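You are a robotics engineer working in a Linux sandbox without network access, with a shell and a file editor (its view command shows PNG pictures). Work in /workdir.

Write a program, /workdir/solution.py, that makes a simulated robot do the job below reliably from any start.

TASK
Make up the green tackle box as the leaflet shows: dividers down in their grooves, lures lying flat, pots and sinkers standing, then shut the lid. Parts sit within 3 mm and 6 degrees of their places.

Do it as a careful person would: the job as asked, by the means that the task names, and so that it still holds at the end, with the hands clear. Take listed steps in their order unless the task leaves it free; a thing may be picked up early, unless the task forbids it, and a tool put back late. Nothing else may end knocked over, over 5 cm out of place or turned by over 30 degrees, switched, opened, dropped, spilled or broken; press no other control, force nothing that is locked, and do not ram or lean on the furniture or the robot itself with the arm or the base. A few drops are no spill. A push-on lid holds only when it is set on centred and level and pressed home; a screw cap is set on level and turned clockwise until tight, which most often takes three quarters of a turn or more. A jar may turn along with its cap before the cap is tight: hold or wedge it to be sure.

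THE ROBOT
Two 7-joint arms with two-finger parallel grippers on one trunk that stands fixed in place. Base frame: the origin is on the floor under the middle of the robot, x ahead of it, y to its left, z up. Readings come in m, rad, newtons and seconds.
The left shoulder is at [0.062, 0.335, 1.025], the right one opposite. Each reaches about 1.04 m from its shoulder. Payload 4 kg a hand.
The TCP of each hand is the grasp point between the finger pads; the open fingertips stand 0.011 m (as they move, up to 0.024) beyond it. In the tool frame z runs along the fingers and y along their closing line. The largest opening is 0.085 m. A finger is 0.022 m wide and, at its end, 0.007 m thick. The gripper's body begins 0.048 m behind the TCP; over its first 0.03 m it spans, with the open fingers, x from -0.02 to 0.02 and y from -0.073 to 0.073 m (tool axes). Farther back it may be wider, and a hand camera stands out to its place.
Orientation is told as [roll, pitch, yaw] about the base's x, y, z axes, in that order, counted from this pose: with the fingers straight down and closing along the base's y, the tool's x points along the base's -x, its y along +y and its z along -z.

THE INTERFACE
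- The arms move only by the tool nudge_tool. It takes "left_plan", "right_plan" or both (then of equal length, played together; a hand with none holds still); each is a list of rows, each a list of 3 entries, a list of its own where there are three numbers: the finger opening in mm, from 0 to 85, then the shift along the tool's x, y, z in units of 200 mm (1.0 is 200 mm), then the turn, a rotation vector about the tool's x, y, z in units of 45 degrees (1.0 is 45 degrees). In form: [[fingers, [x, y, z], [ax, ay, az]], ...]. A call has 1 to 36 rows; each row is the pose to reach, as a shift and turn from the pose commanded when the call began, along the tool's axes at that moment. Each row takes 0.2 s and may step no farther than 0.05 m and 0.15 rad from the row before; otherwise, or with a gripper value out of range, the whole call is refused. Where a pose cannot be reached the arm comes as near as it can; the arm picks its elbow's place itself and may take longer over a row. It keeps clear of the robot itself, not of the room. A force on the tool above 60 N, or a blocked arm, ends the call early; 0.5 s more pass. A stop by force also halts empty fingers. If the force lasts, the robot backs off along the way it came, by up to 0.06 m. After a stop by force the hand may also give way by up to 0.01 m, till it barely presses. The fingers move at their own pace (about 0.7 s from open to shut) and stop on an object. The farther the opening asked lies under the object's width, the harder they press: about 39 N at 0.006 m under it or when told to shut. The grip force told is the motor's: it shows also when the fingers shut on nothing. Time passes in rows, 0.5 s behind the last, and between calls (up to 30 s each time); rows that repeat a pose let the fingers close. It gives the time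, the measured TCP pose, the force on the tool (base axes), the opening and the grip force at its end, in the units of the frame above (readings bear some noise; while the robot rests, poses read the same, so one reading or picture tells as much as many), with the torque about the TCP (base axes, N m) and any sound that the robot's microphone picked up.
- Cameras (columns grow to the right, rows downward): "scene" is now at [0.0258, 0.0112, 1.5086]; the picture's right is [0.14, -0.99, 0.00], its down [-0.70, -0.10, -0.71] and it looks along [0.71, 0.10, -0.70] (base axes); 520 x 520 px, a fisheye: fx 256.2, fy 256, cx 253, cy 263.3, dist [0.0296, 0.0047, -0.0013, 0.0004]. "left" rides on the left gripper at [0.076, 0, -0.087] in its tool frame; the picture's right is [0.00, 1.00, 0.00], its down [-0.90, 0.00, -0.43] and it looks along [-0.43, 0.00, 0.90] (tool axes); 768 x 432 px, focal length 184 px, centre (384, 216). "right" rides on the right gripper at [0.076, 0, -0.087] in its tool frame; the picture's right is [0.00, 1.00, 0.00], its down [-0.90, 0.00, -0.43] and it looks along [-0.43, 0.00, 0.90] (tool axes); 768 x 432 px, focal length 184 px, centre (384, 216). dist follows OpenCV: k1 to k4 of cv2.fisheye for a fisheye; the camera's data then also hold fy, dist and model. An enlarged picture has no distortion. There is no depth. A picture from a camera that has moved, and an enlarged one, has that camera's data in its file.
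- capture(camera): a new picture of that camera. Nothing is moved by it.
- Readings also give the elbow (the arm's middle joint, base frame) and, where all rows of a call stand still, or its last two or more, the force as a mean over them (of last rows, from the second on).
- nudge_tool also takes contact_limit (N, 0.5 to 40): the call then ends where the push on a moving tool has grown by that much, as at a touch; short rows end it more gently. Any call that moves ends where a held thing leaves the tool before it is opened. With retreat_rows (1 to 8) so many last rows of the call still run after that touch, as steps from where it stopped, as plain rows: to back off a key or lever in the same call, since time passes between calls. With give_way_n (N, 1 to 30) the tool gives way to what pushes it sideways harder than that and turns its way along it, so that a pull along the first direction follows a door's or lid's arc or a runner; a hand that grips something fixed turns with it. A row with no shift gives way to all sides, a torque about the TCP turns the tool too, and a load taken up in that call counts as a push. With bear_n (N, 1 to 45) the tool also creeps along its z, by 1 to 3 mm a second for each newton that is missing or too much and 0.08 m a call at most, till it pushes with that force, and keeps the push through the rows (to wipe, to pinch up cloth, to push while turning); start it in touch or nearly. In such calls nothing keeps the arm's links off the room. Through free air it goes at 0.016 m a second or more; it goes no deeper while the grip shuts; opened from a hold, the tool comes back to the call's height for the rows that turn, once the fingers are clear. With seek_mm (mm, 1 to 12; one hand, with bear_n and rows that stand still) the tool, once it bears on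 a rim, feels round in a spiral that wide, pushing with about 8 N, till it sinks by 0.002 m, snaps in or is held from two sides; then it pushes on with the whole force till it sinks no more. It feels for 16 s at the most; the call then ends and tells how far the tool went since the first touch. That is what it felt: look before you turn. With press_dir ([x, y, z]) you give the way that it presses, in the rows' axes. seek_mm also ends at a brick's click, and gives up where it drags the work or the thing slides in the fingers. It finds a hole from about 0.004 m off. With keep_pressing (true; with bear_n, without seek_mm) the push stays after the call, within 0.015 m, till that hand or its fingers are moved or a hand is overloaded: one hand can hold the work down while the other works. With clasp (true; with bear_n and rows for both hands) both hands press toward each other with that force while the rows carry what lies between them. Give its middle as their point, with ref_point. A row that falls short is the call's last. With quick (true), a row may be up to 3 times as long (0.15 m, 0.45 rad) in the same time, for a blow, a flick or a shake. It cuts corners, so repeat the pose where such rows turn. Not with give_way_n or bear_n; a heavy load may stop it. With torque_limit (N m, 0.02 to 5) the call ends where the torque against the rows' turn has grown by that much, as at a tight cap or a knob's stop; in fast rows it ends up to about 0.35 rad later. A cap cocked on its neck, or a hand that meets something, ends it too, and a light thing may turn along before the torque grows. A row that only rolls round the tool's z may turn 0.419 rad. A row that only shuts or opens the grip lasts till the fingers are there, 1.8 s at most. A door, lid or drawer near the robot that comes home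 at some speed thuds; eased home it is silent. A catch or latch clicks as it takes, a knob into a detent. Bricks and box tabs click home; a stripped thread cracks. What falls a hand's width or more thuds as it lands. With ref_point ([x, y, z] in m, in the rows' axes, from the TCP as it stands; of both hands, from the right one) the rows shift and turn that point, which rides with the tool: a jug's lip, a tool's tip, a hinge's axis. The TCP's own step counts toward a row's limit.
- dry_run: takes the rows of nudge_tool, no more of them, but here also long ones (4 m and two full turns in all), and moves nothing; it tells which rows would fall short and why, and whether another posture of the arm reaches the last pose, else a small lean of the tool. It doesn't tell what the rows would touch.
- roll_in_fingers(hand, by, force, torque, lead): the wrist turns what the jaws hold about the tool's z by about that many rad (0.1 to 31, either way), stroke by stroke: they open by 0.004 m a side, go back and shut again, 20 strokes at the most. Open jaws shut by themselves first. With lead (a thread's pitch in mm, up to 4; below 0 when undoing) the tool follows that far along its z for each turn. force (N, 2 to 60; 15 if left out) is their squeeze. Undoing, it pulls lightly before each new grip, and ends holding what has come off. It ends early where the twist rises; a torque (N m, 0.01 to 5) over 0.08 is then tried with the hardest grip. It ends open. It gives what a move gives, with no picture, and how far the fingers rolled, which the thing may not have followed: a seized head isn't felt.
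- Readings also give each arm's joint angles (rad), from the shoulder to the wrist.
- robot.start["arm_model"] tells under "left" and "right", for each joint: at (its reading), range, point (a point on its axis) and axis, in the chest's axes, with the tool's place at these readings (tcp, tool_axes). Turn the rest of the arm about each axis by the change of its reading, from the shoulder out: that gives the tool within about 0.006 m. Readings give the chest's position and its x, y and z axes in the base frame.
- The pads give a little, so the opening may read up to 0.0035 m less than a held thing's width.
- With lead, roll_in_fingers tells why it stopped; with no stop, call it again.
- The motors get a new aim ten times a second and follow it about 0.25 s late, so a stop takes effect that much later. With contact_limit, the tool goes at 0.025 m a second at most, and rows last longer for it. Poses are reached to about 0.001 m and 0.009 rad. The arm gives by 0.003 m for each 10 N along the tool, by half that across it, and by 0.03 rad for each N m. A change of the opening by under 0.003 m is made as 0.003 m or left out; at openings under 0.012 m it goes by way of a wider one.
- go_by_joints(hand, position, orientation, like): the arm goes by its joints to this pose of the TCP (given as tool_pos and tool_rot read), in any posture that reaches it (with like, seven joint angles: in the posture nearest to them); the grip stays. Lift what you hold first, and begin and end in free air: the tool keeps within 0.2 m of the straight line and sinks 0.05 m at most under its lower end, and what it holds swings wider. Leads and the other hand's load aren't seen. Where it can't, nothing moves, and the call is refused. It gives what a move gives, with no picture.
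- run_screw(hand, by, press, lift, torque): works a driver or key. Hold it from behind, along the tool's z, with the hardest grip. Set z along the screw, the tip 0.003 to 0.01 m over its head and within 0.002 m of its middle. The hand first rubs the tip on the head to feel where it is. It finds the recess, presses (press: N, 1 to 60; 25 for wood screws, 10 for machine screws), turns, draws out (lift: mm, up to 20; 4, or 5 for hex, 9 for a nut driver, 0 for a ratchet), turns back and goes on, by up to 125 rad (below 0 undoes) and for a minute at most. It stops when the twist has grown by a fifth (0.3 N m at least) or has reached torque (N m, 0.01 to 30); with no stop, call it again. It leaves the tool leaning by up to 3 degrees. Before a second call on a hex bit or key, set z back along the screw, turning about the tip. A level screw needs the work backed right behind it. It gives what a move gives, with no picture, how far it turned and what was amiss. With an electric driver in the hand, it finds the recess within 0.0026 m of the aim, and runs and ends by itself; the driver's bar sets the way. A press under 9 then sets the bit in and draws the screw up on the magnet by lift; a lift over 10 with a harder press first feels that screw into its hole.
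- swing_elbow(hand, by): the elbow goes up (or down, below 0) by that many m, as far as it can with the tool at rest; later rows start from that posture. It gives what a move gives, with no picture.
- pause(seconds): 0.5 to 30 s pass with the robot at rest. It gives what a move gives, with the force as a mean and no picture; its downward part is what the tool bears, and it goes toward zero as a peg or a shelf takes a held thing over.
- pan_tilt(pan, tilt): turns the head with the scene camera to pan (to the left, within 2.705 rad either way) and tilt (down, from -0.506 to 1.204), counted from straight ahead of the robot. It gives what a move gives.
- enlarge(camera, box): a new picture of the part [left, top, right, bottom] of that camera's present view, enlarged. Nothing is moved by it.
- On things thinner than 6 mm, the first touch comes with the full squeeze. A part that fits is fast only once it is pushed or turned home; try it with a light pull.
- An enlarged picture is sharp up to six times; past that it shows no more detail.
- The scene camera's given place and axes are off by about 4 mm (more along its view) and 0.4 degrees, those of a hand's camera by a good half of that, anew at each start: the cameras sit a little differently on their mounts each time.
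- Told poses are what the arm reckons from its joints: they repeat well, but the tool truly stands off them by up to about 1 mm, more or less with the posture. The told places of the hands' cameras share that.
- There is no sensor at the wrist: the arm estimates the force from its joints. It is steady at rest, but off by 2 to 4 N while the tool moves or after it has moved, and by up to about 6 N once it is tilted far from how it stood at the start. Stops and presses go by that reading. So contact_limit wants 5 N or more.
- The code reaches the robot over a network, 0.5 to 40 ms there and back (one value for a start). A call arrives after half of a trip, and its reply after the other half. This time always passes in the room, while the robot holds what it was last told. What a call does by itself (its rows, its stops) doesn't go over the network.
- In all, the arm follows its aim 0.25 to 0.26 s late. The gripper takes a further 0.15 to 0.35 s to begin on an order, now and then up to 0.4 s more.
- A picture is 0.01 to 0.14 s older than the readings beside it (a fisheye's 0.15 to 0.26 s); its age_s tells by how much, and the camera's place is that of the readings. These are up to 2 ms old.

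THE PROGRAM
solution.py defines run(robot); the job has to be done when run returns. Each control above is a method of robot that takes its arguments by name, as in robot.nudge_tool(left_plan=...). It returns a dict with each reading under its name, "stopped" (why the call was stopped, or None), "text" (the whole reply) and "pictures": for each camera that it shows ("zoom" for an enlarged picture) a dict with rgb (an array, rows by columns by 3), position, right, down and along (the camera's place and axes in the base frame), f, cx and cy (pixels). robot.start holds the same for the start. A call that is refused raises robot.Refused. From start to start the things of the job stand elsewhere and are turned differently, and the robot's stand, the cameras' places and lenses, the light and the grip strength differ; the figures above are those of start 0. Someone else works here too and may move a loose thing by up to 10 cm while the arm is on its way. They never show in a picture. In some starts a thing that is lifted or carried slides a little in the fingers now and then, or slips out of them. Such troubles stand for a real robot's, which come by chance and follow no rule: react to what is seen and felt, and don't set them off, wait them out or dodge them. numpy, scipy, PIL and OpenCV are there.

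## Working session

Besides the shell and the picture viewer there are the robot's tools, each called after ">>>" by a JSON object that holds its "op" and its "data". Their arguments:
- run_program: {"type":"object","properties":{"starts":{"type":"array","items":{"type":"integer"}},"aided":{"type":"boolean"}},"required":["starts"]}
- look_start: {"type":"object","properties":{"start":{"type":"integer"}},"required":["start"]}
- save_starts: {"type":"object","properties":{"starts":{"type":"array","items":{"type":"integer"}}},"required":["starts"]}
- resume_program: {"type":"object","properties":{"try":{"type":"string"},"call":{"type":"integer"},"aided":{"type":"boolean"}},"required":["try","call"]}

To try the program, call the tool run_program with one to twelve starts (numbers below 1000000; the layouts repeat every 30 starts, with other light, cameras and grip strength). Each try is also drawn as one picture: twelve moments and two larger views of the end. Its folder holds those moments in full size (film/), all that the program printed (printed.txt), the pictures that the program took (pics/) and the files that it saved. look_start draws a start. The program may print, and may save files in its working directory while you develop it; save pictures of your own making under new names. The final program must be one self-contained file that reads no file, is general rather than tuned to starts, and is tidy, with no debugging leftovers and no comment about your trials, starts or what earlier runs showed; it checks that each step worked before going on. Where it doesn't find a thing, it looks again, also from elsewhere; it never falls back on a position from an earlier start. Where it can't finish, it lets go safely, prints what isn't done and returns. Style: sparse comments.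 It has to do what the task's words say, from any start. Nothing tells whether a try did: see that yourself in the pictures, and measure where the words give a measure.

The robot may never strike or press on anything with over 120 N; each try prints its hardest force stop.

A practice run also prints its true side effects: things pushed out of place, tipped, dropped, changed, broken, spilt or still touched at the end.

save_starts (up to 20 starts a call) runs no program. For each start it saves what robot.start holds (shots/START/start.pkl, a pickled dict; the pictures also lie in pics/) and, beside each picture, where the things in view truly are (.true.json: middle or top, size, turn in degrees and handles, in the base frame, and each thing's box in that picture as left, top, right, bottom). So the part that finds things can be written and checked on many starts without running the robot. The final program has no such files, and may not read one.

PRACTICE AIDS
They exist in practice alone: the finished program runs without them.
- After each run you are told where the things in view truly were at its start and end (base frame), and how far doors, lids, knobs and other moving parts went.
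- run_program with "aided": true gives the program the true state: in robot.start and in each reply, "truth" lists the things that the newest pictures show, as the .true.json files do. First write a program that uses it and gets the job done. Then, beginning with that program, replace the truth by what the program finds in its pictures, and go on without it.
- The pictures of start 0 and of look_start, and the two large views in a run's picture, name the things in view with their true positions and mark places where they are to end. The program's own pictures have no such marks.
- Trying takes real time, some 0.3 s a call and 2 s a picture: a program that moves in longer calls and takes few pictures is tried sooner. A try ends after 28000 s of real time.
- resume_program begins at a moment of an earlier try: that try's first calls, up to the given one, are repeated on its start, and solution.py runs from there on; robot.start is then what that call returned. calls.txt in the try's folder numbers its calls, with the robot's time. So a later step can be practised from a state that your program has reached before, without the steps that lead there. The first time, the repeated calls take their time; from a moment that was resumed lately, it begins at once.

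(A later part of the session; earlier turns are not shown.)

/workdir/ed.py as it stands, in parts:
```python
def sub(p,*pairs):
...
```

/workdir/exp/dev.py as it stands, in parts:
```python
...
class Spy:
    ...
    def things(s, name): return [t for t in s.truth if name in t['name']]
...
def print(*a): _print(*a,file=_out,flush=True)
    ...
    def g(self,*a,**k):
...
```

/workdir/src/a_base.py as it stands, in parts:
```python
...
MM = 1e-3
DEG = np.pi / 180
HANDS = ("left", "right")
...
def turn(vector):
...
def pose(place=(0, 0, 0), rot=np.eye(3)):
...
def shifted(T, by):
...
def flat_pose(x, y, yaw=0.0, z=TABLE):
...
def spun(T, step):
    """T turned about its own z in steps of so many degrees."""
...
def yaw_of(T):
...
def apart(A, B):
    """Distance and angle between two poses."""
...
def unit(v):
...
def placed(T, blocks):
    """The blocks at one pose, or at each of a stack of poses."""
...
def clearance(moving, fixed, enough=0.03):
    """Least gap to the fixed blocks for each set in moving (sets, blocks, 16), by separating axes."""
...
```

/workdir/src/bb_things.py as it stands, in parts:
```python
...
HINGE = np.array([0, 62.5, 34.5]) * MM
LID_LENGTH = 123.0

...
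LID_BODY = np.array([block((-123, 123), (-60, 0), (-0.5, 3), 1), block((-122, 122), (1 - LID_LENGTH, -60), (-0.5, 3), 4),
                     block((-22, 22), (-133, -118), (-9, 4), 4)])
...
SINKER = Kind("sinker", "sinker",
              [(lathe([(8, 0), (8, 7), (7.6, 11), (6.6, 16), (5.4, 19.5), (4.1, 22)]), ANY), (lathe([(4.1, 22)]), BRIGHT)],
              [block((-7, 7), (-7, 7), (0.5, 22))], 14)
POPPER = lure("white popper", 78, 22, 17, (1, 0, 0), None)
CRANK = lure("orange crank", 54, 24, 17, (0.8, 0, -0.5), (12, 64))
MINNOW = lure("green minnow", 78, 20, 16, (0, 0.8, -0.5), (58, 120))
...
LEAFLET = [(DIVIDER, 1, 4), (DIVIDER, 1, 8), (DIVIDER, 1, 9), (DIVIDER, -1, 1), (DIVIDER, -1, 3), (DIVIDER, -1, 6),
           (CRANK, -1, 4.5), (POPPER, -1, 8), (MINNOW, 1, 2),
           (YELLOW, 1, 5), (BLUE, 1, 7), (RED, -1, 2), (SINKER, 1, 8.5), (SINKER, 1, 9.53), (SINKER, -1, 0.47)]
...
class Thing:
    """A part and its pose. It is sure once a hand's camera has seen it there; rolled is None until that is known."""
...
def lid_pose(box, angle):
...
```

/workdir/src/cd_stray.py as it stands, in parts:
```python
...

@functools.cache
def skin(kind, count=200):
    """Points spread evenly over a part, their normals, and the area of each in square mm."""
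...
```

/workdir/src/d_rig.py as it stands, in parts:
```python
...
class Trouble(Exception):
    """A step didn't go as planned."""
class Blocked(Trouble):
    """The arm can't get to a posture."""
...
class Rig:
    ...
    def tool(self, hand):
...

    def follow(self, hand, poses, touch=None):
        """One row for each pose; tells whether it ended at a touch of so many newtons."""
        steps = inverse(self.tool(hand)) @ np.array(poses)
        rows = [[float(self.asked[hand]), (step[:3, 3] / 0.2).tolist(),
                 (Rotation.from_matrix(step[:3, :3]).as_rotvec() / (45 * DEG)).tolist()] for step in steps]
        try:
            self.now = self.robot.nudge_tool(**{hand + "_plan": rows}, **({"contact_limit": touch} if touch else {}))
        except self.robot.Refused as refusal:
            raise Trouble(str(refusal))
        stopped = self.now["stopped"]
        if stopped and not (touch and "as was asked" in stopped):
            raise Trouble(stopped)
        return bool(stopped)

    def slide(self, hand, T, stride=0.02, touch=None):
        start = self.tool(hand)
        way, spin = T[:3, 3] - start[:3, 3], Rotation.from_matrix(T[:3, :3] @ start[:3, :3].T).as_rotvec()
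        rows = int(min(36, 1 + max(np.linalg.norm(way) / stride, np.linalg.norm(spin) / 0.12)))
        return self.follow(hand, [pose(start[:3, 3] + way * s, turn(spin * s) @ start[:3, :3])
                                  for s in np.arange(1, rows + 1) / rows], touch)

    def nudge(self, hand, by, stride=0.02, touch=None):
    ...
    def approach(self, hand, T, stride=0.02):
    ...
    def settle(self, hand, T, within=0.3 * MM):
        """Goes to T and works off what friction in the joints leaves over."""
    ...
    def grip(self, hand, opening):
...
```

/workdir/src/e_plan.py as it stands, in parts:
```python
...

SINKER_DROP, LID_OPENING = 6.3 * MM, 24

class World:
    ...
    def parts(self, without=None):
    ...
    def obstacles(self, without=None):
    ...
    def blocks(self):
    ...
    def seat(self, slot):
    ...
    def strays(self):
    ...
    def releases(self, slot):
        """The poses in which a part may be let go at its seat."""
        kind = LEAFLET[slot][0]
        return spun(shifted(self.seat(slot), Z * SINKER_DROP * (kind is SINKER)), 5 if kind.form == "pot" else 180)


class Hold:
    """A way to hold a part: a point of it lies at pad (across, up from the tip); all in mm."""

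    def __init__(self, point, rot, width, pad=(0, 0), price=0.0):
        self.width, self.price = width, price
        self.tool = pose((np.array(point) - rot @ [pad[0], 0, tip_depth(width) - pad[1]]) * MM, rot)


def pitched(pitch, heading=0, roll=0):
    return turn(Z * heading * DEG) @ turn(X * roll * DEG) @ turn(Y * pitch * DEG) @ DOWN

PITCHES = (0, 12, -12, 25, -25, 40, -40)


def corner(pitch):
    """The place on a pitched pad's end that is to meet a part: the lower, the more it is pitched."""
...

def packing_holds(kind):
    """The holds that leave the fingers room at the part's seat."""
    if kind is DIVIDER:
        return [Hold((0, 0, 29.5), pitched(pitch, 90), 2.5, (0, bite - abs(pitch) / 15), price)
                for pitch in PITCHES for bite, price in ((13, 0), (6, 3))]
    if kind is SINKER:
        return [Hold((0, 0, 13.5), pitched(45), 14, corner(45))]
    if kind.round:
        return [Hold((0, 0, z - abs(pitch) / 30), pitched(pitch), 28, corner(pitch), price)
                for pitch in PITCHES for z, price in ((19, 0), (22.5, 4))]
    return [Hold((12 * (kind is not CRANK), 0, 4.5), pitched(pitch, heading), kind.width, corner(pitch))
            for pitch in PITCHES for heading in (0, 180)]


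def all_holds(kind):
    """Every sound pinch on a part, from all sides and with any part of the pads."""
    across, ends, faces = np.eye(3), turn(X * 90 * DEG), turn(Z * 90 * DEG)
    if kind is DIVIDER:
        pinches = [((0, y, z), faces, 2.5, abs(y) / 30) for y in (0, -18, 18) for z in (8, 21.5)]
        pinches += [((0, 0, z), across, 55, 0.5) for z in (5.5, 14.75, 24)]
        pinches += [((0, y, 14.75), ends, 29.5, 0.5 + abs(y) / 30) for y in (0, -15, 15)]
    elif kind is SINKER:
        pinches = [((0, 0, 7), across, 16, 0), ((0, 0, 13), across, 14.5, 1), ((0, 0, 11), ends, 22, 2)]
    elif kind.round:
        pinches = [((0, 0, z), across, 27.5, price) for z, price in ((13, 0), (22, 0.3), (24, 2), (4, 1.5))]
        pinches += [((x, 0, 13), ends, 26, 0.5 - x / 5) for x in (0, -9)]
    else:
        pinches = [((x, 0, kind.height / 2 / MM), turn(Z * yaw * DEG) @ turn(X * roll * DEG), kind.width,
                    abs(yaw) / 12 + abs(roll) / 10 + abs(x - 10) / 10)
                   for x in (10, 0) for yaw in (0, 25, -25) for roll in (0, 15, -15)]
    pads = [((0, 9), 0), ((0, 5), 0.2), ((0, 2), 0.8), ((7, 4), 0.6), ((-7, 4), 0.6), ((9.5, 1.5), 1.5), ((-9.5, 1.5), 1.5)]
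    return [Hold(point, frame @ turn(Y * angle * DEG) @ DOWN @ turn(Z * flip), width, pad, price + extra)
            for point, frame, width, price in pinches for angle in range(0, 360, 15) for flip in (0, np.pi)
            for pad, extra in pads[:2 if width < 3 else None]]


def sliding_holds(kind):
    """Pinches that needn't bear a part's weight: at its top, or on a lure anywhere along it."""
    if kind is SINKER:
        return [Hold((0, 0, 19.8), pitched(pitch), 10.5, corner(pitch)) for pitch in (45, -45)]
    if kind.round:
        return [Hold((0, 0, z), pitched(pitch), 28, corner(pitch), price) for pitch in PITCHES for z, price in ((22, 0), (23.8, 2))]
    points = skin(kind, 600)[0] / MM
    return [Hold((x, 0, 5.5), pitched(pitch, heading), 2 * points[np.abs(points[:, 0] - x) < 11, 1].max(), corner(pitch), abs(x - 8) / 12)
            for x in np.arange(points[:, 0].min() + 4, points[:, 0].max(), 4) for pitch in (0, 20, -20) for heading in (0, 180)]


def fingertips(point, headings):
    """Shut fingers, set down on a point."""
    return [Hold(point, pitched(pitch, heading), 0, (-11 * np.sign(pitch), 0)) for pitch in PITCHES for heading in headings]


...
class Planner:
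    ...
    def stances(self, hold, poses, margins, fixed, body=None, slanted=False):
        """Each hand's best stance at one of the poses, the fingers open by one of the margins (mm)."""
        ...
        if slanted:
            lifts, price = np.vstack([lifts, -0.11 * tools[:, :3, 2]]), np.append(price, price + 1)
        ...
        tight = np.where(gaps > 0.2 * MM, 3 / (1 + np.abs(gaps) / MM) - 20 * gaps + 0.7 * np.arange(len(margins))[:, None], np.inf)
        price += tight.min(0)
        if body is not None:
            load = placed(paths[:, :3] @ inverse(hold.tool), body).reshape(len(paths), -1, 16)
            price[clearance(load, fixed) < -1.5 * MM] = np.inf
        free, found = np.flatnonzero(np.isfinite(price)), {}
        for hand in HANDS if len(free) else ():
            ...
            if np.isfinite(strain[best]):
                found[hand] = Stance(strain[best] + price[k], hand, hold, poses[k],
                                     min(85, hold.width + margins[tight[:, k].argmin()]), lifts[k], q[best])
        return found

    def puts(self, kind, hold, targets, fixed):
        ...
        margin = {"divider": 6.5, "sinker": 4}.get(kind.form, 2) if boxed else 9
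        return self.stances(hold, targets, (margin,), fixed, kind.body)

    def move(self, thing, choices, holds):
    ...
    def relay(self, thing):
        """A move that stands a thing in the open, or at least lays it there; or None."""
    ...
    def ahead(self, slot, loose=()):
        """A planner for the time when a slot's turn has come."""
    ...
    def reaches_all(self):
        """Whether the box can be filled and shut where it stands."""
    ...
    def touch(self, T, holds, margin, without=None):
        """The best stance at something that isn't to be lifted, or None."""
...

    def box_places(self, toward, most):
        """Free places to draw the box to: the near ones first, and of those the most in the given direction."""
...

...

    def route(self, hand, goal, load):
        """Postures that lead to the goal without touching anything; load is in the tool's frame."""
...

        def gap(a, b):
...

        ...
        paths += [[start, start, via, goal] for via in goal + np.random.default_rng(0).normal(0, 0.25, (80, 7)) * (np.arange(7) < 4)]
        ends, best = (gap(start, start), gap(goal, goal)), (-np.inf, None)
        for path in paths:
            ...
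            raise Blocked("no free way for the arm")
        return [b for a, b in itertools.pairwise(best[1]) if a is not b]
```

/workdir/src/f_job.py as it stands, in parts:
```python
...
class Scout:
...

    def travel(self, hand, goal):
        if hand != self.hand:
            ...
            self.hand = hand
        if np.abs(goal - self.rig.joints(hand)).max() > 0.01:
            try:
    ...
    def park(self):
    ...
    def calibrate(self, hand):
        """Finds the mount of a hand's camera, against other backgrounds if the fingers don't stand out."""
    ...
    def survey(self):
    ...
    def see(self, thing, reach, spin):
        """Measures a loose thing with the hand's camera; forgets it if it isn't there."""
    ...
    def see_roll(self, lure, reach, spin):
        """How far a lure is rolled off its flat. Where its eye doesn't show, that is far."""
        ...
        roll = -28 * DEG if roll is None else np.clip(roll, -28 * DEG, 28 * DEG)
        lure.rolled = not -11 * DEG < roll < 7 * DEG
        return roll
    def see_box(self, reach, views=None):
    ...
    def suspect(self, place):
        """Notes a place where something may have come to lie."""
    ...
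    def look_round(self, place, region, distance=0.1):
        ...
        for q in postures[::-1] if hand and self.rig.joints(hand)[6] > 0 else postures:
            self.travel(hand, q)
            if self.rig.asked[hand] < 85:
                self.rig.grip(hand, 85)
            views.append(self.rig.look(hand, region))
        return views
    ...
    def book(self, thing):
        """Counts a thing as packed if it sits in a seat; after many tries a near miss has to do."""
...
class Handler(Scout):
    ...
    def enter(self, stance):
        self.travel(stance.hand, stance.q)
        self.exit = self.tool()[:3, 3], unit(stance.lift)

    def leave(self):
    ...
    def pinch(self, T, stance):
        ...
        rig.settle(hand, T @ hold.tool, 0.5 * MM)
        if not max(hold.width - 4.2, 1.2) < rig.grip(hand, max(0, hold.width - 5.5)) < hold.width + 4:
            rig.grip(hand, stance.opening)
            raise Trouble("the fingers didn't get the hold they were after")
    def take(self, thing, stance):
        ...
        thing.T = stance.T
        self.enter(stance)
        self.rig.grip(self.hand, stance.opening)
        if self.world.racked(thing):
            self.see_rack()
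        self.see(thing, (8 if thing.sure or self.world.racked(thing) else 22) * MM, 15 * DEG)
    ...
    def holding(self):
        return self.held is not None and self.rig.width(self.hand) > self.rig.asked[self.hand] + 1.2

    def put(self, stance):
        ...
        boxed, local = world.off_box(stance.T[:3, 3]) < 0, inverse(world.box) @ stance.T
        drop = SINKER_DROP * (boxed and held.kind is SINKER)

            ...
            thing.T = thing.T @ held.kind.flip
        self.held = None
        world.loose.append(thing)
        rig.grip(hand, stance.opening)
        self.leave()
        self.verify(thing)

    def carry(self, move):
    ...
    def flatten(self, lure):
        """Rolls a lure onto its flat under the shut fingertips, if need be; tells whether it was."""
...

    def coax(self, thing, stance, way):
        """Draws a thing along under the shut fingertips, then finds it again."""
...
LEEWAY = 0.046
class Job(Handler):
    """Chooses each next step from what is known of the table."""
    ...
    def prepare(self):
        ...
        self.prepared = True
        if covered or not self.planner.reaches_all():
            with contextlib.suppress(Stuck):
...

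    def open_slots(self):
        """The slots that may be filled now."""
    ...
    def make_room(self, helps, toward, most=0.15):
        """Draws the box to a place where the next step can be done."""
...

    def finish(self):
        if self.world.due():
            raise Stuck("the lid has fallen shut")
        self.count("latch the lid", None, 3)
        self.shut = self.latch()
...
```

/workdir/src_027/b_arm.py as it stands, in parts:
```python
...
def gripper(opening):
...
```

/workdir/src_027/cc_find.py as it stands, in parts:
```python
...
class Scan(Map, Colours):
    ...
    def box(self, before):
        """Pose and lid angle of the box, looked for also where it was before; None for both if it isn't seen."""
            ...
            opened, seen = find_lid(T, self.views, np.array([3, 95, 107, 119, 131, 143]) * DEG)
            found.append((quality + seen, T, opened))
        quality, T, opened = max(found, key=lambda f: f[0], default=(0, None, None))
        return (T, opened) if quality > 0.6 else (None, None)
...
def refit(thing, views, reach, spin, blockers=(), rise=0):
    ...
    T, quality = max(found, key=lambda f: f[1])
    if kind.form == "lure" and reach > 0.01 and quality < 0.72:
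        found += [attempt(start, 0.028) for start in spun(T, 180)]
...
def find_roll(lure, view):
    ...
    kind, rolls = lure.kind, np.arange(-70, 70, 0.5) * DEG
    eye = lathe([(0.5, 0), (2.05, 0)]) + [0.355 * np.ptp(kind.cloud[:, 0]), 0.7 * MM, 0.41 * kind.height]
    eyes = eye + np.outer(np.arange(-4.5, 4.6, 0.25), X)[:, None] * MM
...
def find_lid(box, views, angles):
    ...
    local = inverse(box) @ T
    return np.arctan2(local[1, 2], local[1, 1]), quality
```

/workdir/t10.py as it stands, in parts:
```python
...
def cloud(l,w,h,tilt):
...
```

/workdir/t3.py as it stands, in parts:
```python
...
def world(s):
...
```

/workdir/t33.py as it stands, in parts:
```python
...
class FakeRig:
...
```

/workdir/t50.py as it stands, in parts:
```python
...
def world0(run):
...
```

```bash
cd /workdir && cat runs/032_start10/log.txt | tail -30 | cut -c1-200; cat > /tmp/e.py <<'E'
from ed import sub
sub('src/cc_find.py',
 ('if kind.form == "lure" and reach > 0.01 and quality < 0.72:','if kind.form == "lure" and reach > 0.015 and quality < 0.72:'),
 ('0.7 * MM, 0.41 * kind.height]','0.7 * MM, 0.54 * kind.height]'),
 ('''            found.append((quality + seen, T, opened))
''','''            stayed = before is not None and apart(T, before)[1] < 1
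            found.append((quality + seen + 0.2 * stayed * (quality + seen > 0.6), T, opened))
'''))
sub('src/d_rig.py',
 ('def follow(self, hand, poses, touch=None):','def follow(self, hand, poses, touch=None, **options):'),
 ('''        try:
            self.now = self.robot.nudge_tool(**{hand + "_plan": rows}, **({"contact_limit": touch} if touch else {}))
''','''        options.update({hand + "_plan": rows}, **({"contact_limit": touch} if touch else {}))
        try:
            self.now = self.robot.nudge_tool(**options)
'''),
 ('''        rows = int(min(36,''','''        if np.linalg.norm(spin) > 40 * DEG:
            raise Trouble("the hand would have to turn too far")
        rows = int(min(36,'''))
sub('src/e_plan.py',
 ('SINKER_DROP, LID_OPENING = 6.3 * MM, 24','LID_OPENING = 24'),
 (('        kind = LEAFLET[slot][0]\n        return spun(shifted(self.seat','\n\nclass Hold'),
  '''        kind, seat = LEAFLET[slot][0], self.seat(slot)
        if kind is SINKER:
            return np.vstack([spun(seat @ pose(rot=turn(Z * yaw * DEG)), 180) for yaw in (0, 4, -4)])
        return spun(seat, 5 if kind.round else 180)
'''),
 (('    """A way to hold a part:','        self.tool = pose('),
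  '''    """A way to hold a part: a point of it lies at pad (across, up from the tip); all in mm.

    The fingers are asked for squeeze less than the width. In the box they let go at drop over the seat.
    """

    def __init__(self, point, rot, width, pad=(0, 0), price=0.0, squeeze=5.5, drop=0.0):
        self.width, self.price, self.squeeze, self.drop = width, price, squeeze, drop * MM
'''),
 ('''PITCHES = (0, 12, -12, 25, -25, 40, -40)
''','''PITCHES = (0, 12, -12, 25, -25, 40, -40)
GENTLE = 1.7  # a harder squeeze pushes a sinker's taper out of the fingers
'''),
 ('def packing_holds(kind):','@functools.cache\ndef packing_holds(kind):'),
 ('def all_holds(kind):','@functools.cache\ndef all_holds(kind):'),
 ('''        return [Hold((0, 0, 13.5), pitched(45), 14, corner(45))]
''','''        return [Hold((0, 0, z), pitched(45), width, corner(45), price, GENTLE, 19.8 - z)
                for z, width, price in ((13.5, 14, 0), (12, 14.5, 3), (10.5, 15, 5))]
'''),
 ('''pad, price + extra)
''','''pad, price + extra,
                 GENTLE if kind is SINKER and width < 16 else 5.5)
'''),
 ('10.5, corner(pitch)) for pitch in (45, -45)]','10.5, corner(pitch), 0, 2.5) for pitch in (45, -45)]'),
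 ('''        price += tight.min(0)
''','''        price += tight.min(0)
        openings = np.minimum(85, hold.width + np.array(margins)[tight.argmin(0)])
        for opening in set(openings):
            price[(openings == opening) & (clearance(placed(paths[:, 0], gripper(opening)), fixed) < 3 * MM)] = np.inf
'''),
 ('''poses[k],
                                     min(85, hold.width + margins[tight[:, k].argmin()]), lifts[k], q[best])''','''poses[k], openings[k], lifts[k], q[best])'''),
 ('''        return self.stances(hold, targets, (margin,), fixed, kind.body)
''','''        return self.stances(hold, pose(boxed * hold.drop * Z) @ targets, (margin,), fixed, kind.body)
'''),
 ('''    def route(self, hand, goal, load):''','''    def may_grip(self, hand, opening):
        """Whether the fingers have room to go to an opening where they are."""
        sweep = np.vstack([gripper(width) for width in np.linspace(self.rig.width(hand), opening, 5)[1:]])
        return clearance(placed(self.rig.tool(hand)[None], sweep), self.world.blocks())[0] > 2 * MM

    def route(self, hand, goal, load):'''),
 (('        ends, best = (gap(start','        return [b for a, b in itertools.pairwise(best[1])'),
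 '''        first, last, best = gap(start, start), gap(goal, goal), (-np.inf, None)
        least = np.minimum([first - MM, 4 * MM, max(last - MM, 0)], 4 * MM)
        for path in paths:
            gaps = np.array([gap(a, b) for a, b in itertools.pairwise(path)])
            near = [path[1] is start, path[2] is goal]
            wanted, needed = (np.array([a, min(b, *np.compress(near, [a, c]), 1), c])
                              for a, b, c in (np.minimum([first, 1, last], 0.025) - 3 * MM, least))
            if (gaps >= needed).all():
                best = max(best, ((gaps - wanted).min(), path), key=lambda f: f[0])
            if best[0] >= 0:
                break
        if best[1] is None:
            raise Blocked("no free way for the arm")
'''))
sub('src/f_job.py',
 (('    def travel(self, hand, goal):','        if np.abs(goal - self.rig'),
 '''    def travel(self, hand, goal, opening=None):
        if hand != self.hand:
            self.park()
            self.hand = hand
        if opening not in (None, self.rig.asked[hand]):
            if not self.planner.may_grip(hand, opening):
                self.park()
            self.rig.grip(hand, opening)
'''),
 ('''            self.travel(hand, q)
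            if self.rig.asked[hand] < 85:
                self.rig.grip(hand, 85)
''','''            self.travel(hand, q, 85)
'''),
 ('not -11 * DEG < roll < 7 * DEG','not -8 * DEG < roll < 9 * DEG'),
 ('        self.travel(stance.hand, stance.q)\n','        self.travel(stance.hand, stance.q, None if self.held else stance.opening)\n'),
 ('''        if not max(hold.width - 4.2, 1.2) < rig.grip(hand, max(0, hold.width - 5.5)) < hold.width + 4:
''','''        asked = max(0, hold.width - hold.squeeze)
        if not asked + 0.5 + hold.squeeze / 8 < rig.grip(hand, asked) < hold.width + 4:
'''),
 ('''        self.enter(stance)
        self.rig.grip(self.hand, stance.opening)
        if self.world.racked''','''        self.enter(stance)
        if self.world.racked'''),
 ('self.rig.asked[self.hand] + 1.2','self.rig.asked[self.hand] + 0.5 + self.hold.squeeze / 8'),
 ('drop = SINKER_DROP * (boxed and held.kind is SINKER)','drop = boxed * stance.hold.drop'),
 ('''        self.enter(stance)
        rig.grip(hand, stance.opening)
        self.see_box(14 * MM)
        rig.approach(hand, shifted(thing.T''','''        self.enter(stance)
        self.see_box(14 * MM)
        rig.approach(hand, shifted(thing.T'''),
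 ('''        self.enter(stance)
        rig.grip(hand, 0)
        self.see(lure''','''        self.enter(stance)
        self.see(lure'''),
 ('''        self.enter(stance)
        rig.grip(hand, 0)
        self.see_box''','''        self.enter(stance)
        self.see_box'''),
 ('''        self.enter(stance)
        self.rig.grip(self.hand, stance.opening)
        self.see_box''','''        self.enter(stance)
        self.see_box'''),
 ('''        self.travel(hand, q)
        rig.grip(hand, LID_OPENING)
''','''        self.travel(hand, q, LID_OPENING)
'''),
 ('''        self.enter(stance)
        self.rig.grip(self.hand, 0)
''','''        self.enter(stance)
'''),
 ('''                self.held = None
                self.suspect(self.tool()[:3, 3])
''','''                self.held = None
                self.suspect(self.tool()[:3, 3])
                self.hold.price += 2 * (self.tries["slip", self.hold] > 0)
                self.tries["slip", self.hold] += 1
'''),
 (('''        if covered or not self.planner.reaches_all():''','    def open_slots'),
 '''        toward = unit((world.box[:3, 3] - covered[0].place) * [1, 1, 0]) if covered else -X
        if covered or not self.planner.reaches_all():
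            with contextlib.suppress(Stuck):
                self.make_room(lambda planner: all(map(planner.gets, covered)) and planner.reaches_all(), toward, LEEWAY)

'''),
 ('''    def finish(self):
''','''    def finish(self):
        for thing in self.world.strays():
            self.book(thing)
'''))
sub('src/e_plan.py',
 ('''def fingertips(point, headings):
    """Shut fingers, set down on a point."""
    return [Hold(point, pitched(pitch, heading), 0, (-11 * np.sign(pitch), 0)) for pitch in PITCHES for heading in headings]''',
 '''def fingertips(point, headings):
    """Shut fingers, set down on a point; the first heading is the best."""
    return [Hold(point, pitched(pitch, heading), 0, (-11 * np.sign(pitch), 0), 2.0 * (heading != headings[0]))
            for pitch in PITCHES for heading in headings]'''))
E
PYTHONPATH=. python /tmp/e.py && python t51.py >/dev/null; python t50.py; python t53.py | head -5; ls runs | tail -40 | tr '\n' ' '; cat t3.py | head -40
```

```text
      see q0.67 [ 0.1 -0.1] t0
TEST right 12 8.5 0 [-0.1  0.   0.2] 14.0 28.1 [-0.1  0.4  0.7] 3.1 14.0 13.6 13.6 13.6
      see q0.72 [-0.6 -0.3] t0
      see q0.69 [-0.6 -0. ] t0
TEST right 10.5 13 0 [0.3 0.  0.3] 15.0 16.8 [0.3 0.  0.3] -1.4 15.0 15.0 15.0 15.0
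      see q0.72 [-0.  -0.1] t0
      see q0.64 [0.1 0.4] t0
TEST right 10.5 9.5 0 [-0.3  0.2 -0.2] 15.0 32.0 [ 0.6  0.1 -0.3] 0.5 15.0 15.0 15.0 15.0
      see q0.71 [-0.4  0.1] t0
      see q0.67 [-0.4 -0.1] t0
TEST right 9 10 0 [-0.3  0.3  0.3] 14.3 26.5 [0.2 0.1 1.4] 3.0 14.3 14.3 14.3 14.3
      see q0.73 [ 0.3 -0.5] t0
      see q0.63 [ 0.3 -0.3] t0
TEST right 12 12.8 1.5 [-0.3  0.1  0.6] 13.6 3.4 [-0.3  0.1  0.6] 1.5 13.6 13.6 13.6 13.6
      see q0.72 [-0.4 -0.4] t0
      see q0.64 [-0.5 -0.2] t0
TEST right 12 12.8 -1.5 [ 0.  -0.2 -0.4] 14.7 16.7 [ 0.1 -0.2 -0.2] -1.0 14.7 14.7 14.7 14.7
      see q0.72 [-0.7 -0.6] t0
      see q0.66 [-0.6 -0.1] t0
TEST right 13.5 12.3 1.5 [ 0.1  0.  -0. ] 13.6 5.4 [ 0.3  0.  -0.3] 0.2 13.6 13.6 13.6 13.6
      see q0.72 [-0.7 -0.5] t0
      see q0.65 [-0.6 -0.2] t0
TEST right 13.5 12.3 -1.5 [-0.  -0.2  0.6] 14.0 16.4 [-0.1 -0.   0.7] 0.0 14.0 14.0 14.0 14.0
      see q0.71 [-0.4  0.1] t0
      see q0.68 [-0.1  0.2] t0
TEST right 7 10 0 [-0.3 -0.2 -0.3] 16.1 44.2 [-0.2 -0.3 -0.3] -0.3 16.4 16.4 16.4 16.4
      see q0.72 [-0.4  0.2] t0
      see q0.65 [-0.2  0. ] t0
TEST right 15.5 11.5 0 [-0.3 -0.1 -0. ] 12.9 15.5 [-0.4 -0.1 -0. ] -0.7 12.9 12.9 12.9 12.9
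END divid -1,-0,z19,t0 | divid -1,0,z19,t0 | divid -1,-0,z19,t0 | divid -0,0,z19,t0 | divid 0,1,z19,t0 | divid -0,-0,z19,t0 | minno 0,1,z12,t3,y0 | poppe 0,1,z12,t3,y-4 | crank -0,0,z12,t3,y0 | shot 0
0.3075 0.5050000000000001 [0.46481007 0.06929721] -13.5589880388557 124.47977625887432 [(array([0.72, 0.15]), 5), (array([ 0.74, -0.47]), 0)]
[('divider', array([0.394, 0.192, 0.761])), ('divider', array([0.396, 0.226, 0.761])), ('divider', array([0.397, 0.26 , 0.761]))] [12, 13]
[ 0.022 -0.038] [True, True, True] [12, 13] True
[ 0.    -0.044] [False, False, True] [12, 13] True
[ 0.038 -0.022] [True, True, True] [12, 13] True
[-0.022 -0.038] [False, False, True] [12, 13] True
[0.044 0.   ] [True, True, True] [12, 13] True
[0.39561868 0.22559851 0.76075   ] 3.0249721536381644 [-0.18  0.48  0.    2.16 -0.77  0.78  2.41]
017_start14 018_start14 019_start13 019_start18 019_start48 020_start13 021_start13 021_start2 022_start9 023_start2 024_start0 025_start13 025_start14 025_start2 025_start24 026_start12 026_start16 026_start20 026_start22 026_start29 026_start3 026_start5 026_start7 027_start0 027_start1 027_start14 027_start2 027_start24 027_start4 028_start2 029_start2 030_start10 030_start21 030_start24 030_start27 030_start28 030_start8 031_start10 032_start10 033_start24 from t0 import *
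class FakeRobot:
    def __init__(s,st): s.start=st
ENV=pickle.load(open('env.pkl','rb')) if os.path.exists('env.pkl') else {}
def world(s):
    tr=geo.truth(s); w=World(); w.box=tbox(tr); w.lid=125*DEG
    xs=[t['centre'][0] for t in tr]
    w.front,w.wall,w.cards=ENV.get(s,(min(xs)-0.07,max(0.5,max(t['centre'][1] for t in tr)+0.07),[]))
    for t in tr:
        if 'tackle' in t['name']: continue
        k=[k for k in KINDS if k.name in t['name']][0]
        w.loose.append(Thing(k,flat_pose(*t['centre'][:2],t['yaw']*DEG,TABLE+0.006*(k is DIVIDER))))
    D=[t.T for t in w.loose if t.kind is DIVIDER]
    w.rack=flat_pose(*np.mean([T[:2,3] for T in D],0),yaw_of(D[0]))
    return w
if __name__=='__main__':
  for s in map(int,sys.argv[1:]) if sys.argv[1:] else range(30):
    rig=Rig(FakeRobot(geo.start(s))); w=world(s); P=Planner(rig,w); out=[]; t=time.time()
    for slot,(kind,_,_) in enumerate(LEAFLET):
        tg=w.releases(slot); best=None
        for th in [x for x in w.loose if x.kind is kind]:
            m=P.move(th,tg,packing_holds(kind))
            if m:
                pr=m[0].price+m[1].price+m[0].hold.price
                if best is None or pr<best[0]: best=(pr,m,th)
            if best and best[0]<5: break
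        if best: pr,m,th=best; out.append(f"{m[0].hand[0].upper()}{pr:.0f}")
        else:
            th=[x for x in w.loose if x.kind is kind][0]; t1=time.time(); m=P.relay(th)
            if m:
                th.T=m[1].T; m2=P.move(th,tg,packing_holds(kind))
                out.append(f'({kind.name.split()[-1][:3]} {m[0].hand[0].upper()}{m[0].price:.0f}>'+(f'{m2[0].hand[0].upper()}{m2[1].price:.0f}' if m2 else 'NOPUT')+f' {time.time()-t1:.0f}s)')
            else: out.append(f'--NOPICK {kind.name} {time.time()-t1:.0f}s--')
        w.loose.remove(th); w.packed[slot]=inverse(w.box)@w.seat(slot)
    print(s,np.round(w.box[:2,3],2),round(yaw_of(w.box)/DEG),' '.join(out),f'{time.time()-t:.0f}s',flush=True)Traceback (most recent call last):
  File "/workdir/t53.py", line 7, in <module>
    R=P.route('left',m.pick.q,[]); print(np.round(R,2))
  File "/workdir/src/e_plan.py", line 511, in route
    raise Blocked("no free way for the arm")
t0.Blocked: no free way for the arm
```

```bash
cd /workdir && cat > t51.py <<'E'
from t50 import *
w=world0('030_start24'); P=Planner(FakeRig(),w)
for s in (12,13):
    Q=P.ahead(s); W=Q.world; fixed=W.obstacles(); hold=packing_holds(SINKER)[0]
    for yaw in (0,1,2,3,4,-2):
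      for roll in (0,2,-2):
        T=shifted(W.seat(s),Z*hold.drop)@pose(rot=turn(Z*(yaw+180)*DEG))
        h=Hold((0,0,13.5),pitched(45,0,roll),14,corner(45))
        tool=T@h.tool; g=placed(tool[None],gripper(18))
        print(s,yaw,roll,tool[:3,2].round(2),'parts',(clearance(g,W.parts())/MM).round(1),'lid',(clearance(g,placed(lid_pose(W.box,W.lid),LID_BODY))/MM).round(1),[i for i in range(g.shape[1]) if clearance(g[:,i:i+1],fixed)<1.5*MM])
E
python t51.py
```

```text
12 0 0 [ 0.69 -0.17 -0.71] parts [0.7] lid [-0.] [0, 3, 5, 10]
12 0 2 [ 0.68 -0.19 -0.71] parts [0.4] lid [-3.1] [0, 3, 5, 10]
12 0 -2 [ 0.69 -0.14 -0.71] parts [0.4] lid [3.1] [0, 5]
12 1 0 [ 0.69 -0.15 -0.71] parts [0.6] lid [0.9] [0, 3, 5, 10]
12 1 2 [ 0.68 -0.18 -0.71] parts [0.2] lid [-2.2] [0, 3, 5, 10]
12 1 -2 [ 0.7  -0.13 -0.71] parts [0.3] lid [4.] [0, 5]
12 2 0 [ 0.69 -0.14 -0.71] parts [0.4] lid [1.9] [0, 5]
12 2 2 [ 0.69 -0.17 -0.71] parts [-0.] lid [-1.3] [0, 3, 5, 10]
12 2 -2 [ 0.7  -0.12 -0.71] parts [0.1] lid [5.] [0, 5]
12 3 0 [ 0.7  -0.13 -0.71] parts [0.2] lid [2.8] [0, 5]
12 3 2 [ 0.69 -0.15 -0.71] parts [-0.2] lid [-0.3] [0, 3, 5, 10]
12 3 -2 [ 0.7  -0.11 -0.71] parts [-0.] lid [5.9] [0, 5]
12 4 0 [ 0.7  -0.12 -0.71] parts [-0.] lid [3.8] [0, 5]
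12 4 2 [ 0.69 -0.14 -0.71] parts [-0.4] lid [0.7] [0, 3, 5, 10]
12 4 -2 [ 0.7  -0.09 -0.71] parts [-0.2] lid [6.9] [0, 5]
12 -2 0 [ 0.68 -0.19 -0.71] parts [0.4] lid [-1.8] [0, 3, 5, 10]
12 -2 2 [ 0.67 -0.21 -0.71] parts [0.1] lid [-4.9] [0, 3, 5, 10]
12 -2 -2 [ 0.69 -0.17 -0.71] parts [-0.] lid [1.3] [0, 5, 10]
13 0 0 [ 0.69 -0.17 -0.71] parts [0.9] lid [-0.] [0, 3, 5, 10]
13 0 2 [ 0.68 -0.19 -0.71] parts [0.6] lid [-3.1] [0, 3, 5, 10]
13 0 -2 [ 0.69 -0.14 -0.71] parts [0.6] lid [3.1] [0, 5]
13 1 0 [ 0.69 -0.15 -0.71] parts [0.8] lid [0.9] [0, 3, 5, 10]
13 1 2 [ 0.68 -0.18 -0.71] parts [0.7] lid [-2.2] [0, 3, 5, 10]
13 1 -2 [ 0.7  -0.13 -0.71] parts [0.4] lid [4.] [0, 5]
13 2 0 [ 0.69 -0.14 -0.71] parts [0.6] lid [1.9] [0, 5]
13 2 2 [ 0.69 -0.17 -0.71] parts [0.5] lid [-1.3] [0, 3, 5, 10]
13 2 -2 [ 0.7  -0.12 -0.71] parts [0.2] lid [5.] [0, 5]
13 3 0 [ 0.7  -0.13 -0.71] parts [0.4] lid [2.8] [0, 5]
13 3 2 [ 0.69 -0.15 -0.71] parts [0.3] lid [-0.3] [0, 3, 5, 10]
13 3 -2 [ 0.7  -0.11 -0.71] parts [-0.] lid [5.9] [0, 5]
13 4 0 [ 0.7  -0.12 -0.71] parts [0.2] lid [3.8] [0, 5]
13 4 2 [ 0.69 -0.14 -0.71] parts [0.1] lid [0.7] [0, 3, 5, 10]
13 4 -2 [ 0.7  -0.09 -0.71] parts [-0.2] lid [6.9] [0, 5]
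13 -2 0 [ 0.68 -0.19 -0.71] parts [0.6] lid [-1.8] [0, 3, 5, 10]
13 -2 2 [ 0.67 -0.21 -0.71] parts [0.2] lid [-4.9] [0, 3, 5, 10]
13 -2 -2 [ 0.69 -0.17 -0.71] parts [0.5] lid [1.3] [0, 5, 10]
```

```bash
cd /workdir && cat > /tmp/e.py <<'E'
from ed import sub
sub('src/e_plan.py',
 (('        kind, seat = LEAFLET[slot][0], self.seat(slot)\n        if kind is SINKER','\n\nclass Hold'),
  '''        return spun(self.seat(slot), 5 if LEAFLET[slot][0].form == "pot" else 180)
'''),
 ('''pitched(45), width, corner(45), price, GENTLE, 19.8 - z)
                for z, width, price in ((13.5, 14, 0), (12, 14.5, 3), (10.5, 15, 5))]''','''pitched(45, 0, roll), width, corner(45), price + abs(roll) / 2, GENTLE, 19.8 - z)
                for z, width, price in ((13.5, 14, 0), (12, 14.5, 3), (10.5, 15, 5)) for roll in (0, 2, -2)]'''))
sub('src/bb_things.py',('LID_LENGTH = 123.0','LID_LENGTH, LID_STOP = 123.0, 125 * DEG'))
sub('src/cc_find.py',('''    return np.arctan2(local[1, 2], local[1, 1]), quality''','''    angle = np.arctan2(local[1, 2], local[1, 1])
    return LID_STOP if abs(angle - LID_STOP) < 4 * DEG else angle, quality'''))
sub('src/f_job.py',('''    def coax(self''','''    def turn_over(self, lure, stance, way):
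        """Rolls a lure that lies on its wrong side past its edge, under the shut fingertips."""
        rig, hand = self.rig, stance.hand
        self.enter(stance)
        self.see(lure, 14 * MM, 15 * DEG)
        tips = lure.T @ stance.hold.tool
        rig.settle(hand, shifted(tips, 8 * MM * Z), 0.6 * MM)
        rig.slide(hand, shifted(tips, -5 * MM * Z), 0.003, touch=5)
        self.world.loose.remove(lure)
        self.suspect(lure.place + way / 2)
        rig.follow(hand, [shifted(rig.tool(hand), share * way) for share in np.linspace(0, 1, 30)], bear_n=5)
        rig.nudge(hand, 8 * MM * Z, MM)
        self.leave()

    def coax(self'''))
sub('src/e_plan.py',('''    def box_places(self''','''    def roll_over(self, lure):
        """A stance of the shut fingertips on a lure and their way, which rolls it onto its other side; or None."""
        kind, fixed, found = lure.kind, self.world.obstacles(lure), []
        for side, heading in itertools.product((1, -1), (90, 270)):
            hold = Hold((0.17 * np.ptp(kind.cloud[:, 0]) / MM, -9.5 * side, kind.height / MM), pitched(0, heading), 0)
            way = side * 2.3 * kind.width * MM * lure.T[:3, 1]
            path = np.array([shifted(lure.T, share * way) for share in (0.3, 0.6, 1)])
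            if clearance(placed(path, np.vstack([kind.body, placed(hold.tool, gripper(0))])), fixed).min() > 4 * MM:
                found += [(stance, way) for stance in self.stances(hold, lure.T[None], (0,), fixed).values()]
        return min(found, key=lambda f: f[0].price, default=None)

    def box_places(self'''))
E
PYTHONPATH=. python /tmp/e.py && python t50.py | tail -3
cat > exp/x.py <<'E'

def main(robot):
    job=Job(robot)
    for h in HANDS: job.calibrate(h)
    job.survey(); w=job.world
    def tr(kind):
        u=robot.things(kind.name)[0]; return u
    def looks(kind,tag):
        u=tr(kind); lure=Thing(kind,flat_pose(*u['centre'][:2],u['yaw']*DEG),0.9,True); w.loose=[t for t in w.loose if t.kind is not kind]+[lure]
        st=job.planner.touch(lure.T,fingertips((10,0,kind.height/MM),(180,150,210)),0,lure)
        job.enter(st); robot.tag=kind.name; job.see(lure,14*MM,15*DEG); job.rig.approach(st.hand,shifted(lure.T@st.hold.tool,14*MM*Z)); r=job.see_roll(lure,5*MM,4*DEG)
        u=tr(kind); print('STATE',kind.name,tag,u['tilt'],u['yaw'],'est',round(r/DEG,1),'dyaw',round((yaw_of(lure.T)/DEG-u['yaw']+180)%360-180))
        job.leave(); return lure
    for kind in (POPPER,MINNOW,CRANK):
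        lure=[t for t in w.loose if t.kind is kind][0]
        for k in range(4):
            try:
                way=job.planner.roll_over(lure)
                if way is None:
                    job.carry(job.planner.relay(lure)); lure=w.loose[-1]; way=job.planner.roll_over(lure)
                p0=lure.place; y=lure.T[:3,1]; job.turn_over(lure,*way); print('   force',job.rig.now[job.hand+'_force']); robot.capture(camera=job.hand)
                print('MOVED',np.round((tr(kind)['centre']-p0)@y/MM),np.round(way[1]@y/MM))
                lure=looks(kind,'rolled')
                if lure.rolled:
                    job.flatten(lure); lure=looks(kind,'flattened')
            except Trouble as e:
                print('trouble',e); job.leave(); robot.capture(camera='scene'); lure=looks(kind,'x')
    job.park()
E
sh b.sh exp/dev.py exp/x.py
```

```text
[ 0.038 -0.022] [True, True, True] [] True
[-0.022 -0.038] [False, False, True] [] True
[0.044 0.   ] [True, True, True] [] True
```

>>> {"op": "run_program", "data": {"starts": [8,21,3], "aided": true}}

```text
start 8: the program ran to its end; ended at 296 s after 238 calls; force stops 0; side effects: none; picture: runs/034_start8/film.png
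truly, at the start (base frame, m): green tackle box middle [0.48, 0.077, 0.757], turned 5.0 degrees; box divider middle [0.425, 0.478, 0.761], turned -97.0 degrees; box divider middle [0.421, 0.444, 0.761], turned -97.0 degrees; box divider middle [0.417, 0.41, 0.761], turned -97.0 degrees; box divider middle [0.413, 0.377, 0.761], turned -97.0 degrees; box divider middle [0.408, 0.343, 0.761], turned -97.0 degrees; box divider middle [0.404, 0.309, 0.761], turned -97.0 degrees; green minnow lure middle [0.55, 0.243, 0.748], turned 43.0 degrees; white popper lure middle [0.632, 0.293, 0.748], turned 107.0 degrees; orange crank lure middle [0.607, 0.407, 0.748], turned -71.0 degrees; yellow shot pot middle [0.464, -0.343, 0.753], turned 29.0 degrees; blue swivel pot middle [0.466, -0.094, 0.753], turned 102.0 degrees; red bead pot middle [0.698, -0.028, 0.753], turned -116.0 degrees; bell sinker middle [0.451, -0.288, 0.753], turned -51.0 degrees; bell sinker middle [0.352, -0.15, 0.753], turned -22.0 degrees; bell sinker middle [0.518, -0.243, 0.753], turned 117.0 degrees
truly, at the end (base frame, m): green tackle box middle [0.48, 0.077, 0.757], turned 5.0 degrees; box divider middle [0.425, 0.478, 0.761], turned -97.0 degrees; box divider middle [0.421, 0.444, 0.761], turned -97.0 degrees; box divider middle [0.417, 0.41, 0.761], turned -97.0 degrees; box divider middle [0.413, 0.377, 0.761], turned -97.0 degrees; box divider middle [0.408, 0.343, 0.761], turned -97.0 degrees; box divider middle [0.404, 0.309, 0.761], turned -97.0 degrees; green minnow lure middle [0.501, 0.28, 0.747], turned 37.0 degrees; white popper lure middle [0.544, -0.135, 0.748], turned -31.0 degrees; orange crank lure middle [0.607, 0.407, 0.748], turned -71.0 degrees; yellow shot pot middle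 [0.464, -0.343, 0.753], turned 29.0 degrees; blue swivel pot middle [0.466, -0.094, 0.753], turned 102.0 degrees; red bead pot middle [0.698, -0.028, 0.753], turned -116.0 degrees; bell sinker middle [0.451, -0.288, 0.753], turned -51.0 degrees; bell sinker middle [0.518, -0.243, 0.753], turned 117.0 degrees; tackle box lid middle [0.472, 0.177, 0.825], turned to 125.0 degrees (shut 0.0, open 125.0)
truly, parts that move: tackle box lid turns from 0 (shut) to 125 (open) degrees: 125 at the start, 125 to 125 on the way, 125 at the end

start 21: the program ran to its end; ended at 627 s after 454 calls; force stops 0; side effects: none; picture: runs/034_start21/film.png
truly, at the start (base frame, m): green tackle box middle [0.515, 0.057, 0.757], turned 177.0 degrees; box divider middle [0.491, 0.352, 0.761], turned -112.0 degrees; box divider middle [0.479, 0.321, 0.761], turned -112.0 degrees; box divider middle [0.466, 0.289, 0.761], turned -112.0 degrees; box divider middle [0.454, 0.258, 0.761], turned -112.0 degrees; box divider middle [0.441, 0.226, 0.761], turned -112.0 degrees; box divider middle [0.429, 0.194, 0.761], turned -112.0 degrees; green minnow lure middle [0.334, 0.117, 0.748], turned -78.0 degrees; white popper lure middle [0.335, 0.426, 0.748], turned -45.0 degrees; orange crank lure middle [0.557, 0.199, 0.748], turned -105.0 degrees; yellow shot pot middle [0.604, -0.184, 0.753], turned -55.0 degrees; blue swivel pot middle [0.525, -0.47, 0.753], turned -2.0 degrees; red bead pot middle [0.534, -0.133, 0.753], turned -23.0 degrees; bell sinker middle [0.593, -0.3, 0.753], turned -93.0 degrees; bell sinker middle [0.488, -0.167, 0.753], turned 10.0 degrees; bell sinker middle [0.361, -0.231, 0.753], turned -128.0 degrees
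truly, at the end (base frame, m): green tackle box middle [0.515, 0.057, 0.757], turned 177.0 degrees; box divider middle [0.491, 0.352, 0.761], turned -112.0 degrees; box divider middle [0.479, 0.321, 0.761], turned -112.0 degrees; box divider middle [0.466, 0.289, 0.761], turned -112.0 degrees; box divider middle [0.454, 0.258, 0.761], turned -112.0 degrees; box divider middle [0.441, 0.226, 0.761], turned -112.0 degrees; box divider middle [0.429, 0.194, 0.761], turned -112.0 degrees; green minnow lure middle [0.323, 0.128, 0.748], turned -89.0 degrees; white popper lure middle [0.305, 0.402, 0.748], turned -48.0 degrees; orange crank lure middle [0.576, 0.198, 0.748], turned -105.0 degrees; yellow shot pot middle [0.604, -0.184, 0.753], turned -55.0 degrees; blue swivel pot middle [0.525, -0.47, 0.753], turned -2.0 degrees; red bead pot middle [0.534, -0.133, 0.753], turned -23.0 degrees; bell sinker middle [0.593, -0.3, 0.753], turned -93.0 degrees; bell sinker middle [0.488, -0.167, 0.753], turned 10.0 degrees; bell sinker middle [0.361, -0.231, 0.753], turned -128.0 degrees
truly, parts that move: tackle box lid turns from 0 (shut) to 125 (open) degrees: 125 at the start, 125 to 125 on the way, 125 at the end

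start 3: the program ran to its end; ended at 572 s after 440 calls; force stops 0; side effects: tb crank on the floor; picture: runs/034_start3/film.png
truly, at the start (base frame, m): green tackle box middle [0.482, -0.056, 0.757], turned -129.0 degrees; box divider middle [0.465, 0.375, 0.761], turned -83.0 degrees; box divider middle [0.469, 0.342, 0.761], turned -83.0 degrees; box divider middle [0.474, 0.308, 0.761], turned -83.0 degrees; box divider middle [0.478, 0.274, 0.761], turned -83.0 degrees; box divider middle [0.482, 0.24, 0.761], turned -83.0 degrees; box divider middle [0.487, 0.207, 0.761], turned -83.0 degrees; green minnow lure middle [0.577, 0.25, 0.748], turned -151.0 degrees; white popper lure middle [0.379, 0.167, 0.748], turned -179.0 degrees; orange crank lure middle [0.388, 0.404, 0.748], turned 93.0 degrees; yellow shot pot middle [0.662, -0.032, 0.753], turned -57.0 degrees; blue swivel pot middle [0.532, -0.29, 0.753], turned 88.0 degrees; red bead pot middle [0.433, -0.307, 0.753], turned -26.0 degrees; bell sinker middle [0.437, -0.248, 0.753], turned -145.0 degrees; bell sinker middle [0.645, 0.016, 0.753], turned 54.0 degrees; bell sinker middle [0.635, -0.25, 0.753], turned -33.0 degrees
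truly, at the end (base frame, m): green tackle box middle [0.482, -0.056, 0.757], turned -129.0 degrees; box divider middle [0.465, 0.375, 0.761], turned -83.0 degrees; box divider middle [0.469, 0.342, 0.761], turned -83.0 degrees; box divider middle [0.474, 0.308, 0.761], turned -83.0 degrees; box divider middle [0.478, 0.274, 0.761], turned -83.0 degrees; box divider middle [0.482, 0.24, 0.761], turned -83.0 degrees; box divider middle [0.487, 0.207, 0.761], turned -83.0 degrees; green minnow lure middle [0.578, 0.268, 0.748], turned -153.0 degrees; white popper lure middle [0.386, 0.243, 0.748], turned 174.0 degrees; orange crank lure middle [0.18, 0.287, 0.008], turned -99.0 degrees; blue swivel pot middle [0.532, -0.29, 0.753], turned 88.0 degrees; red bead pot middle [0.433, -0.307, 0.753], turned -26.0 degrees; bell sinker middle [0.437, -0.248, 0.753], turned -145.0 degrees; bell sinker middle [0.635, -0.25, 0.753], turned -33.0 degrees; divider holder middle [0.476, 0.291, 0.747], turned -83.0 degrees; tackle box lid middle [0.559, -0.119, 0.825], turned to 125.0 degrees (shut 0.0, open 125.0)
truly, parts that move: tackle box lid turns from 0 (shut) to 125 (open) degrees: 125 at the start, 125 to 125 on the way, 125 at the end
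```

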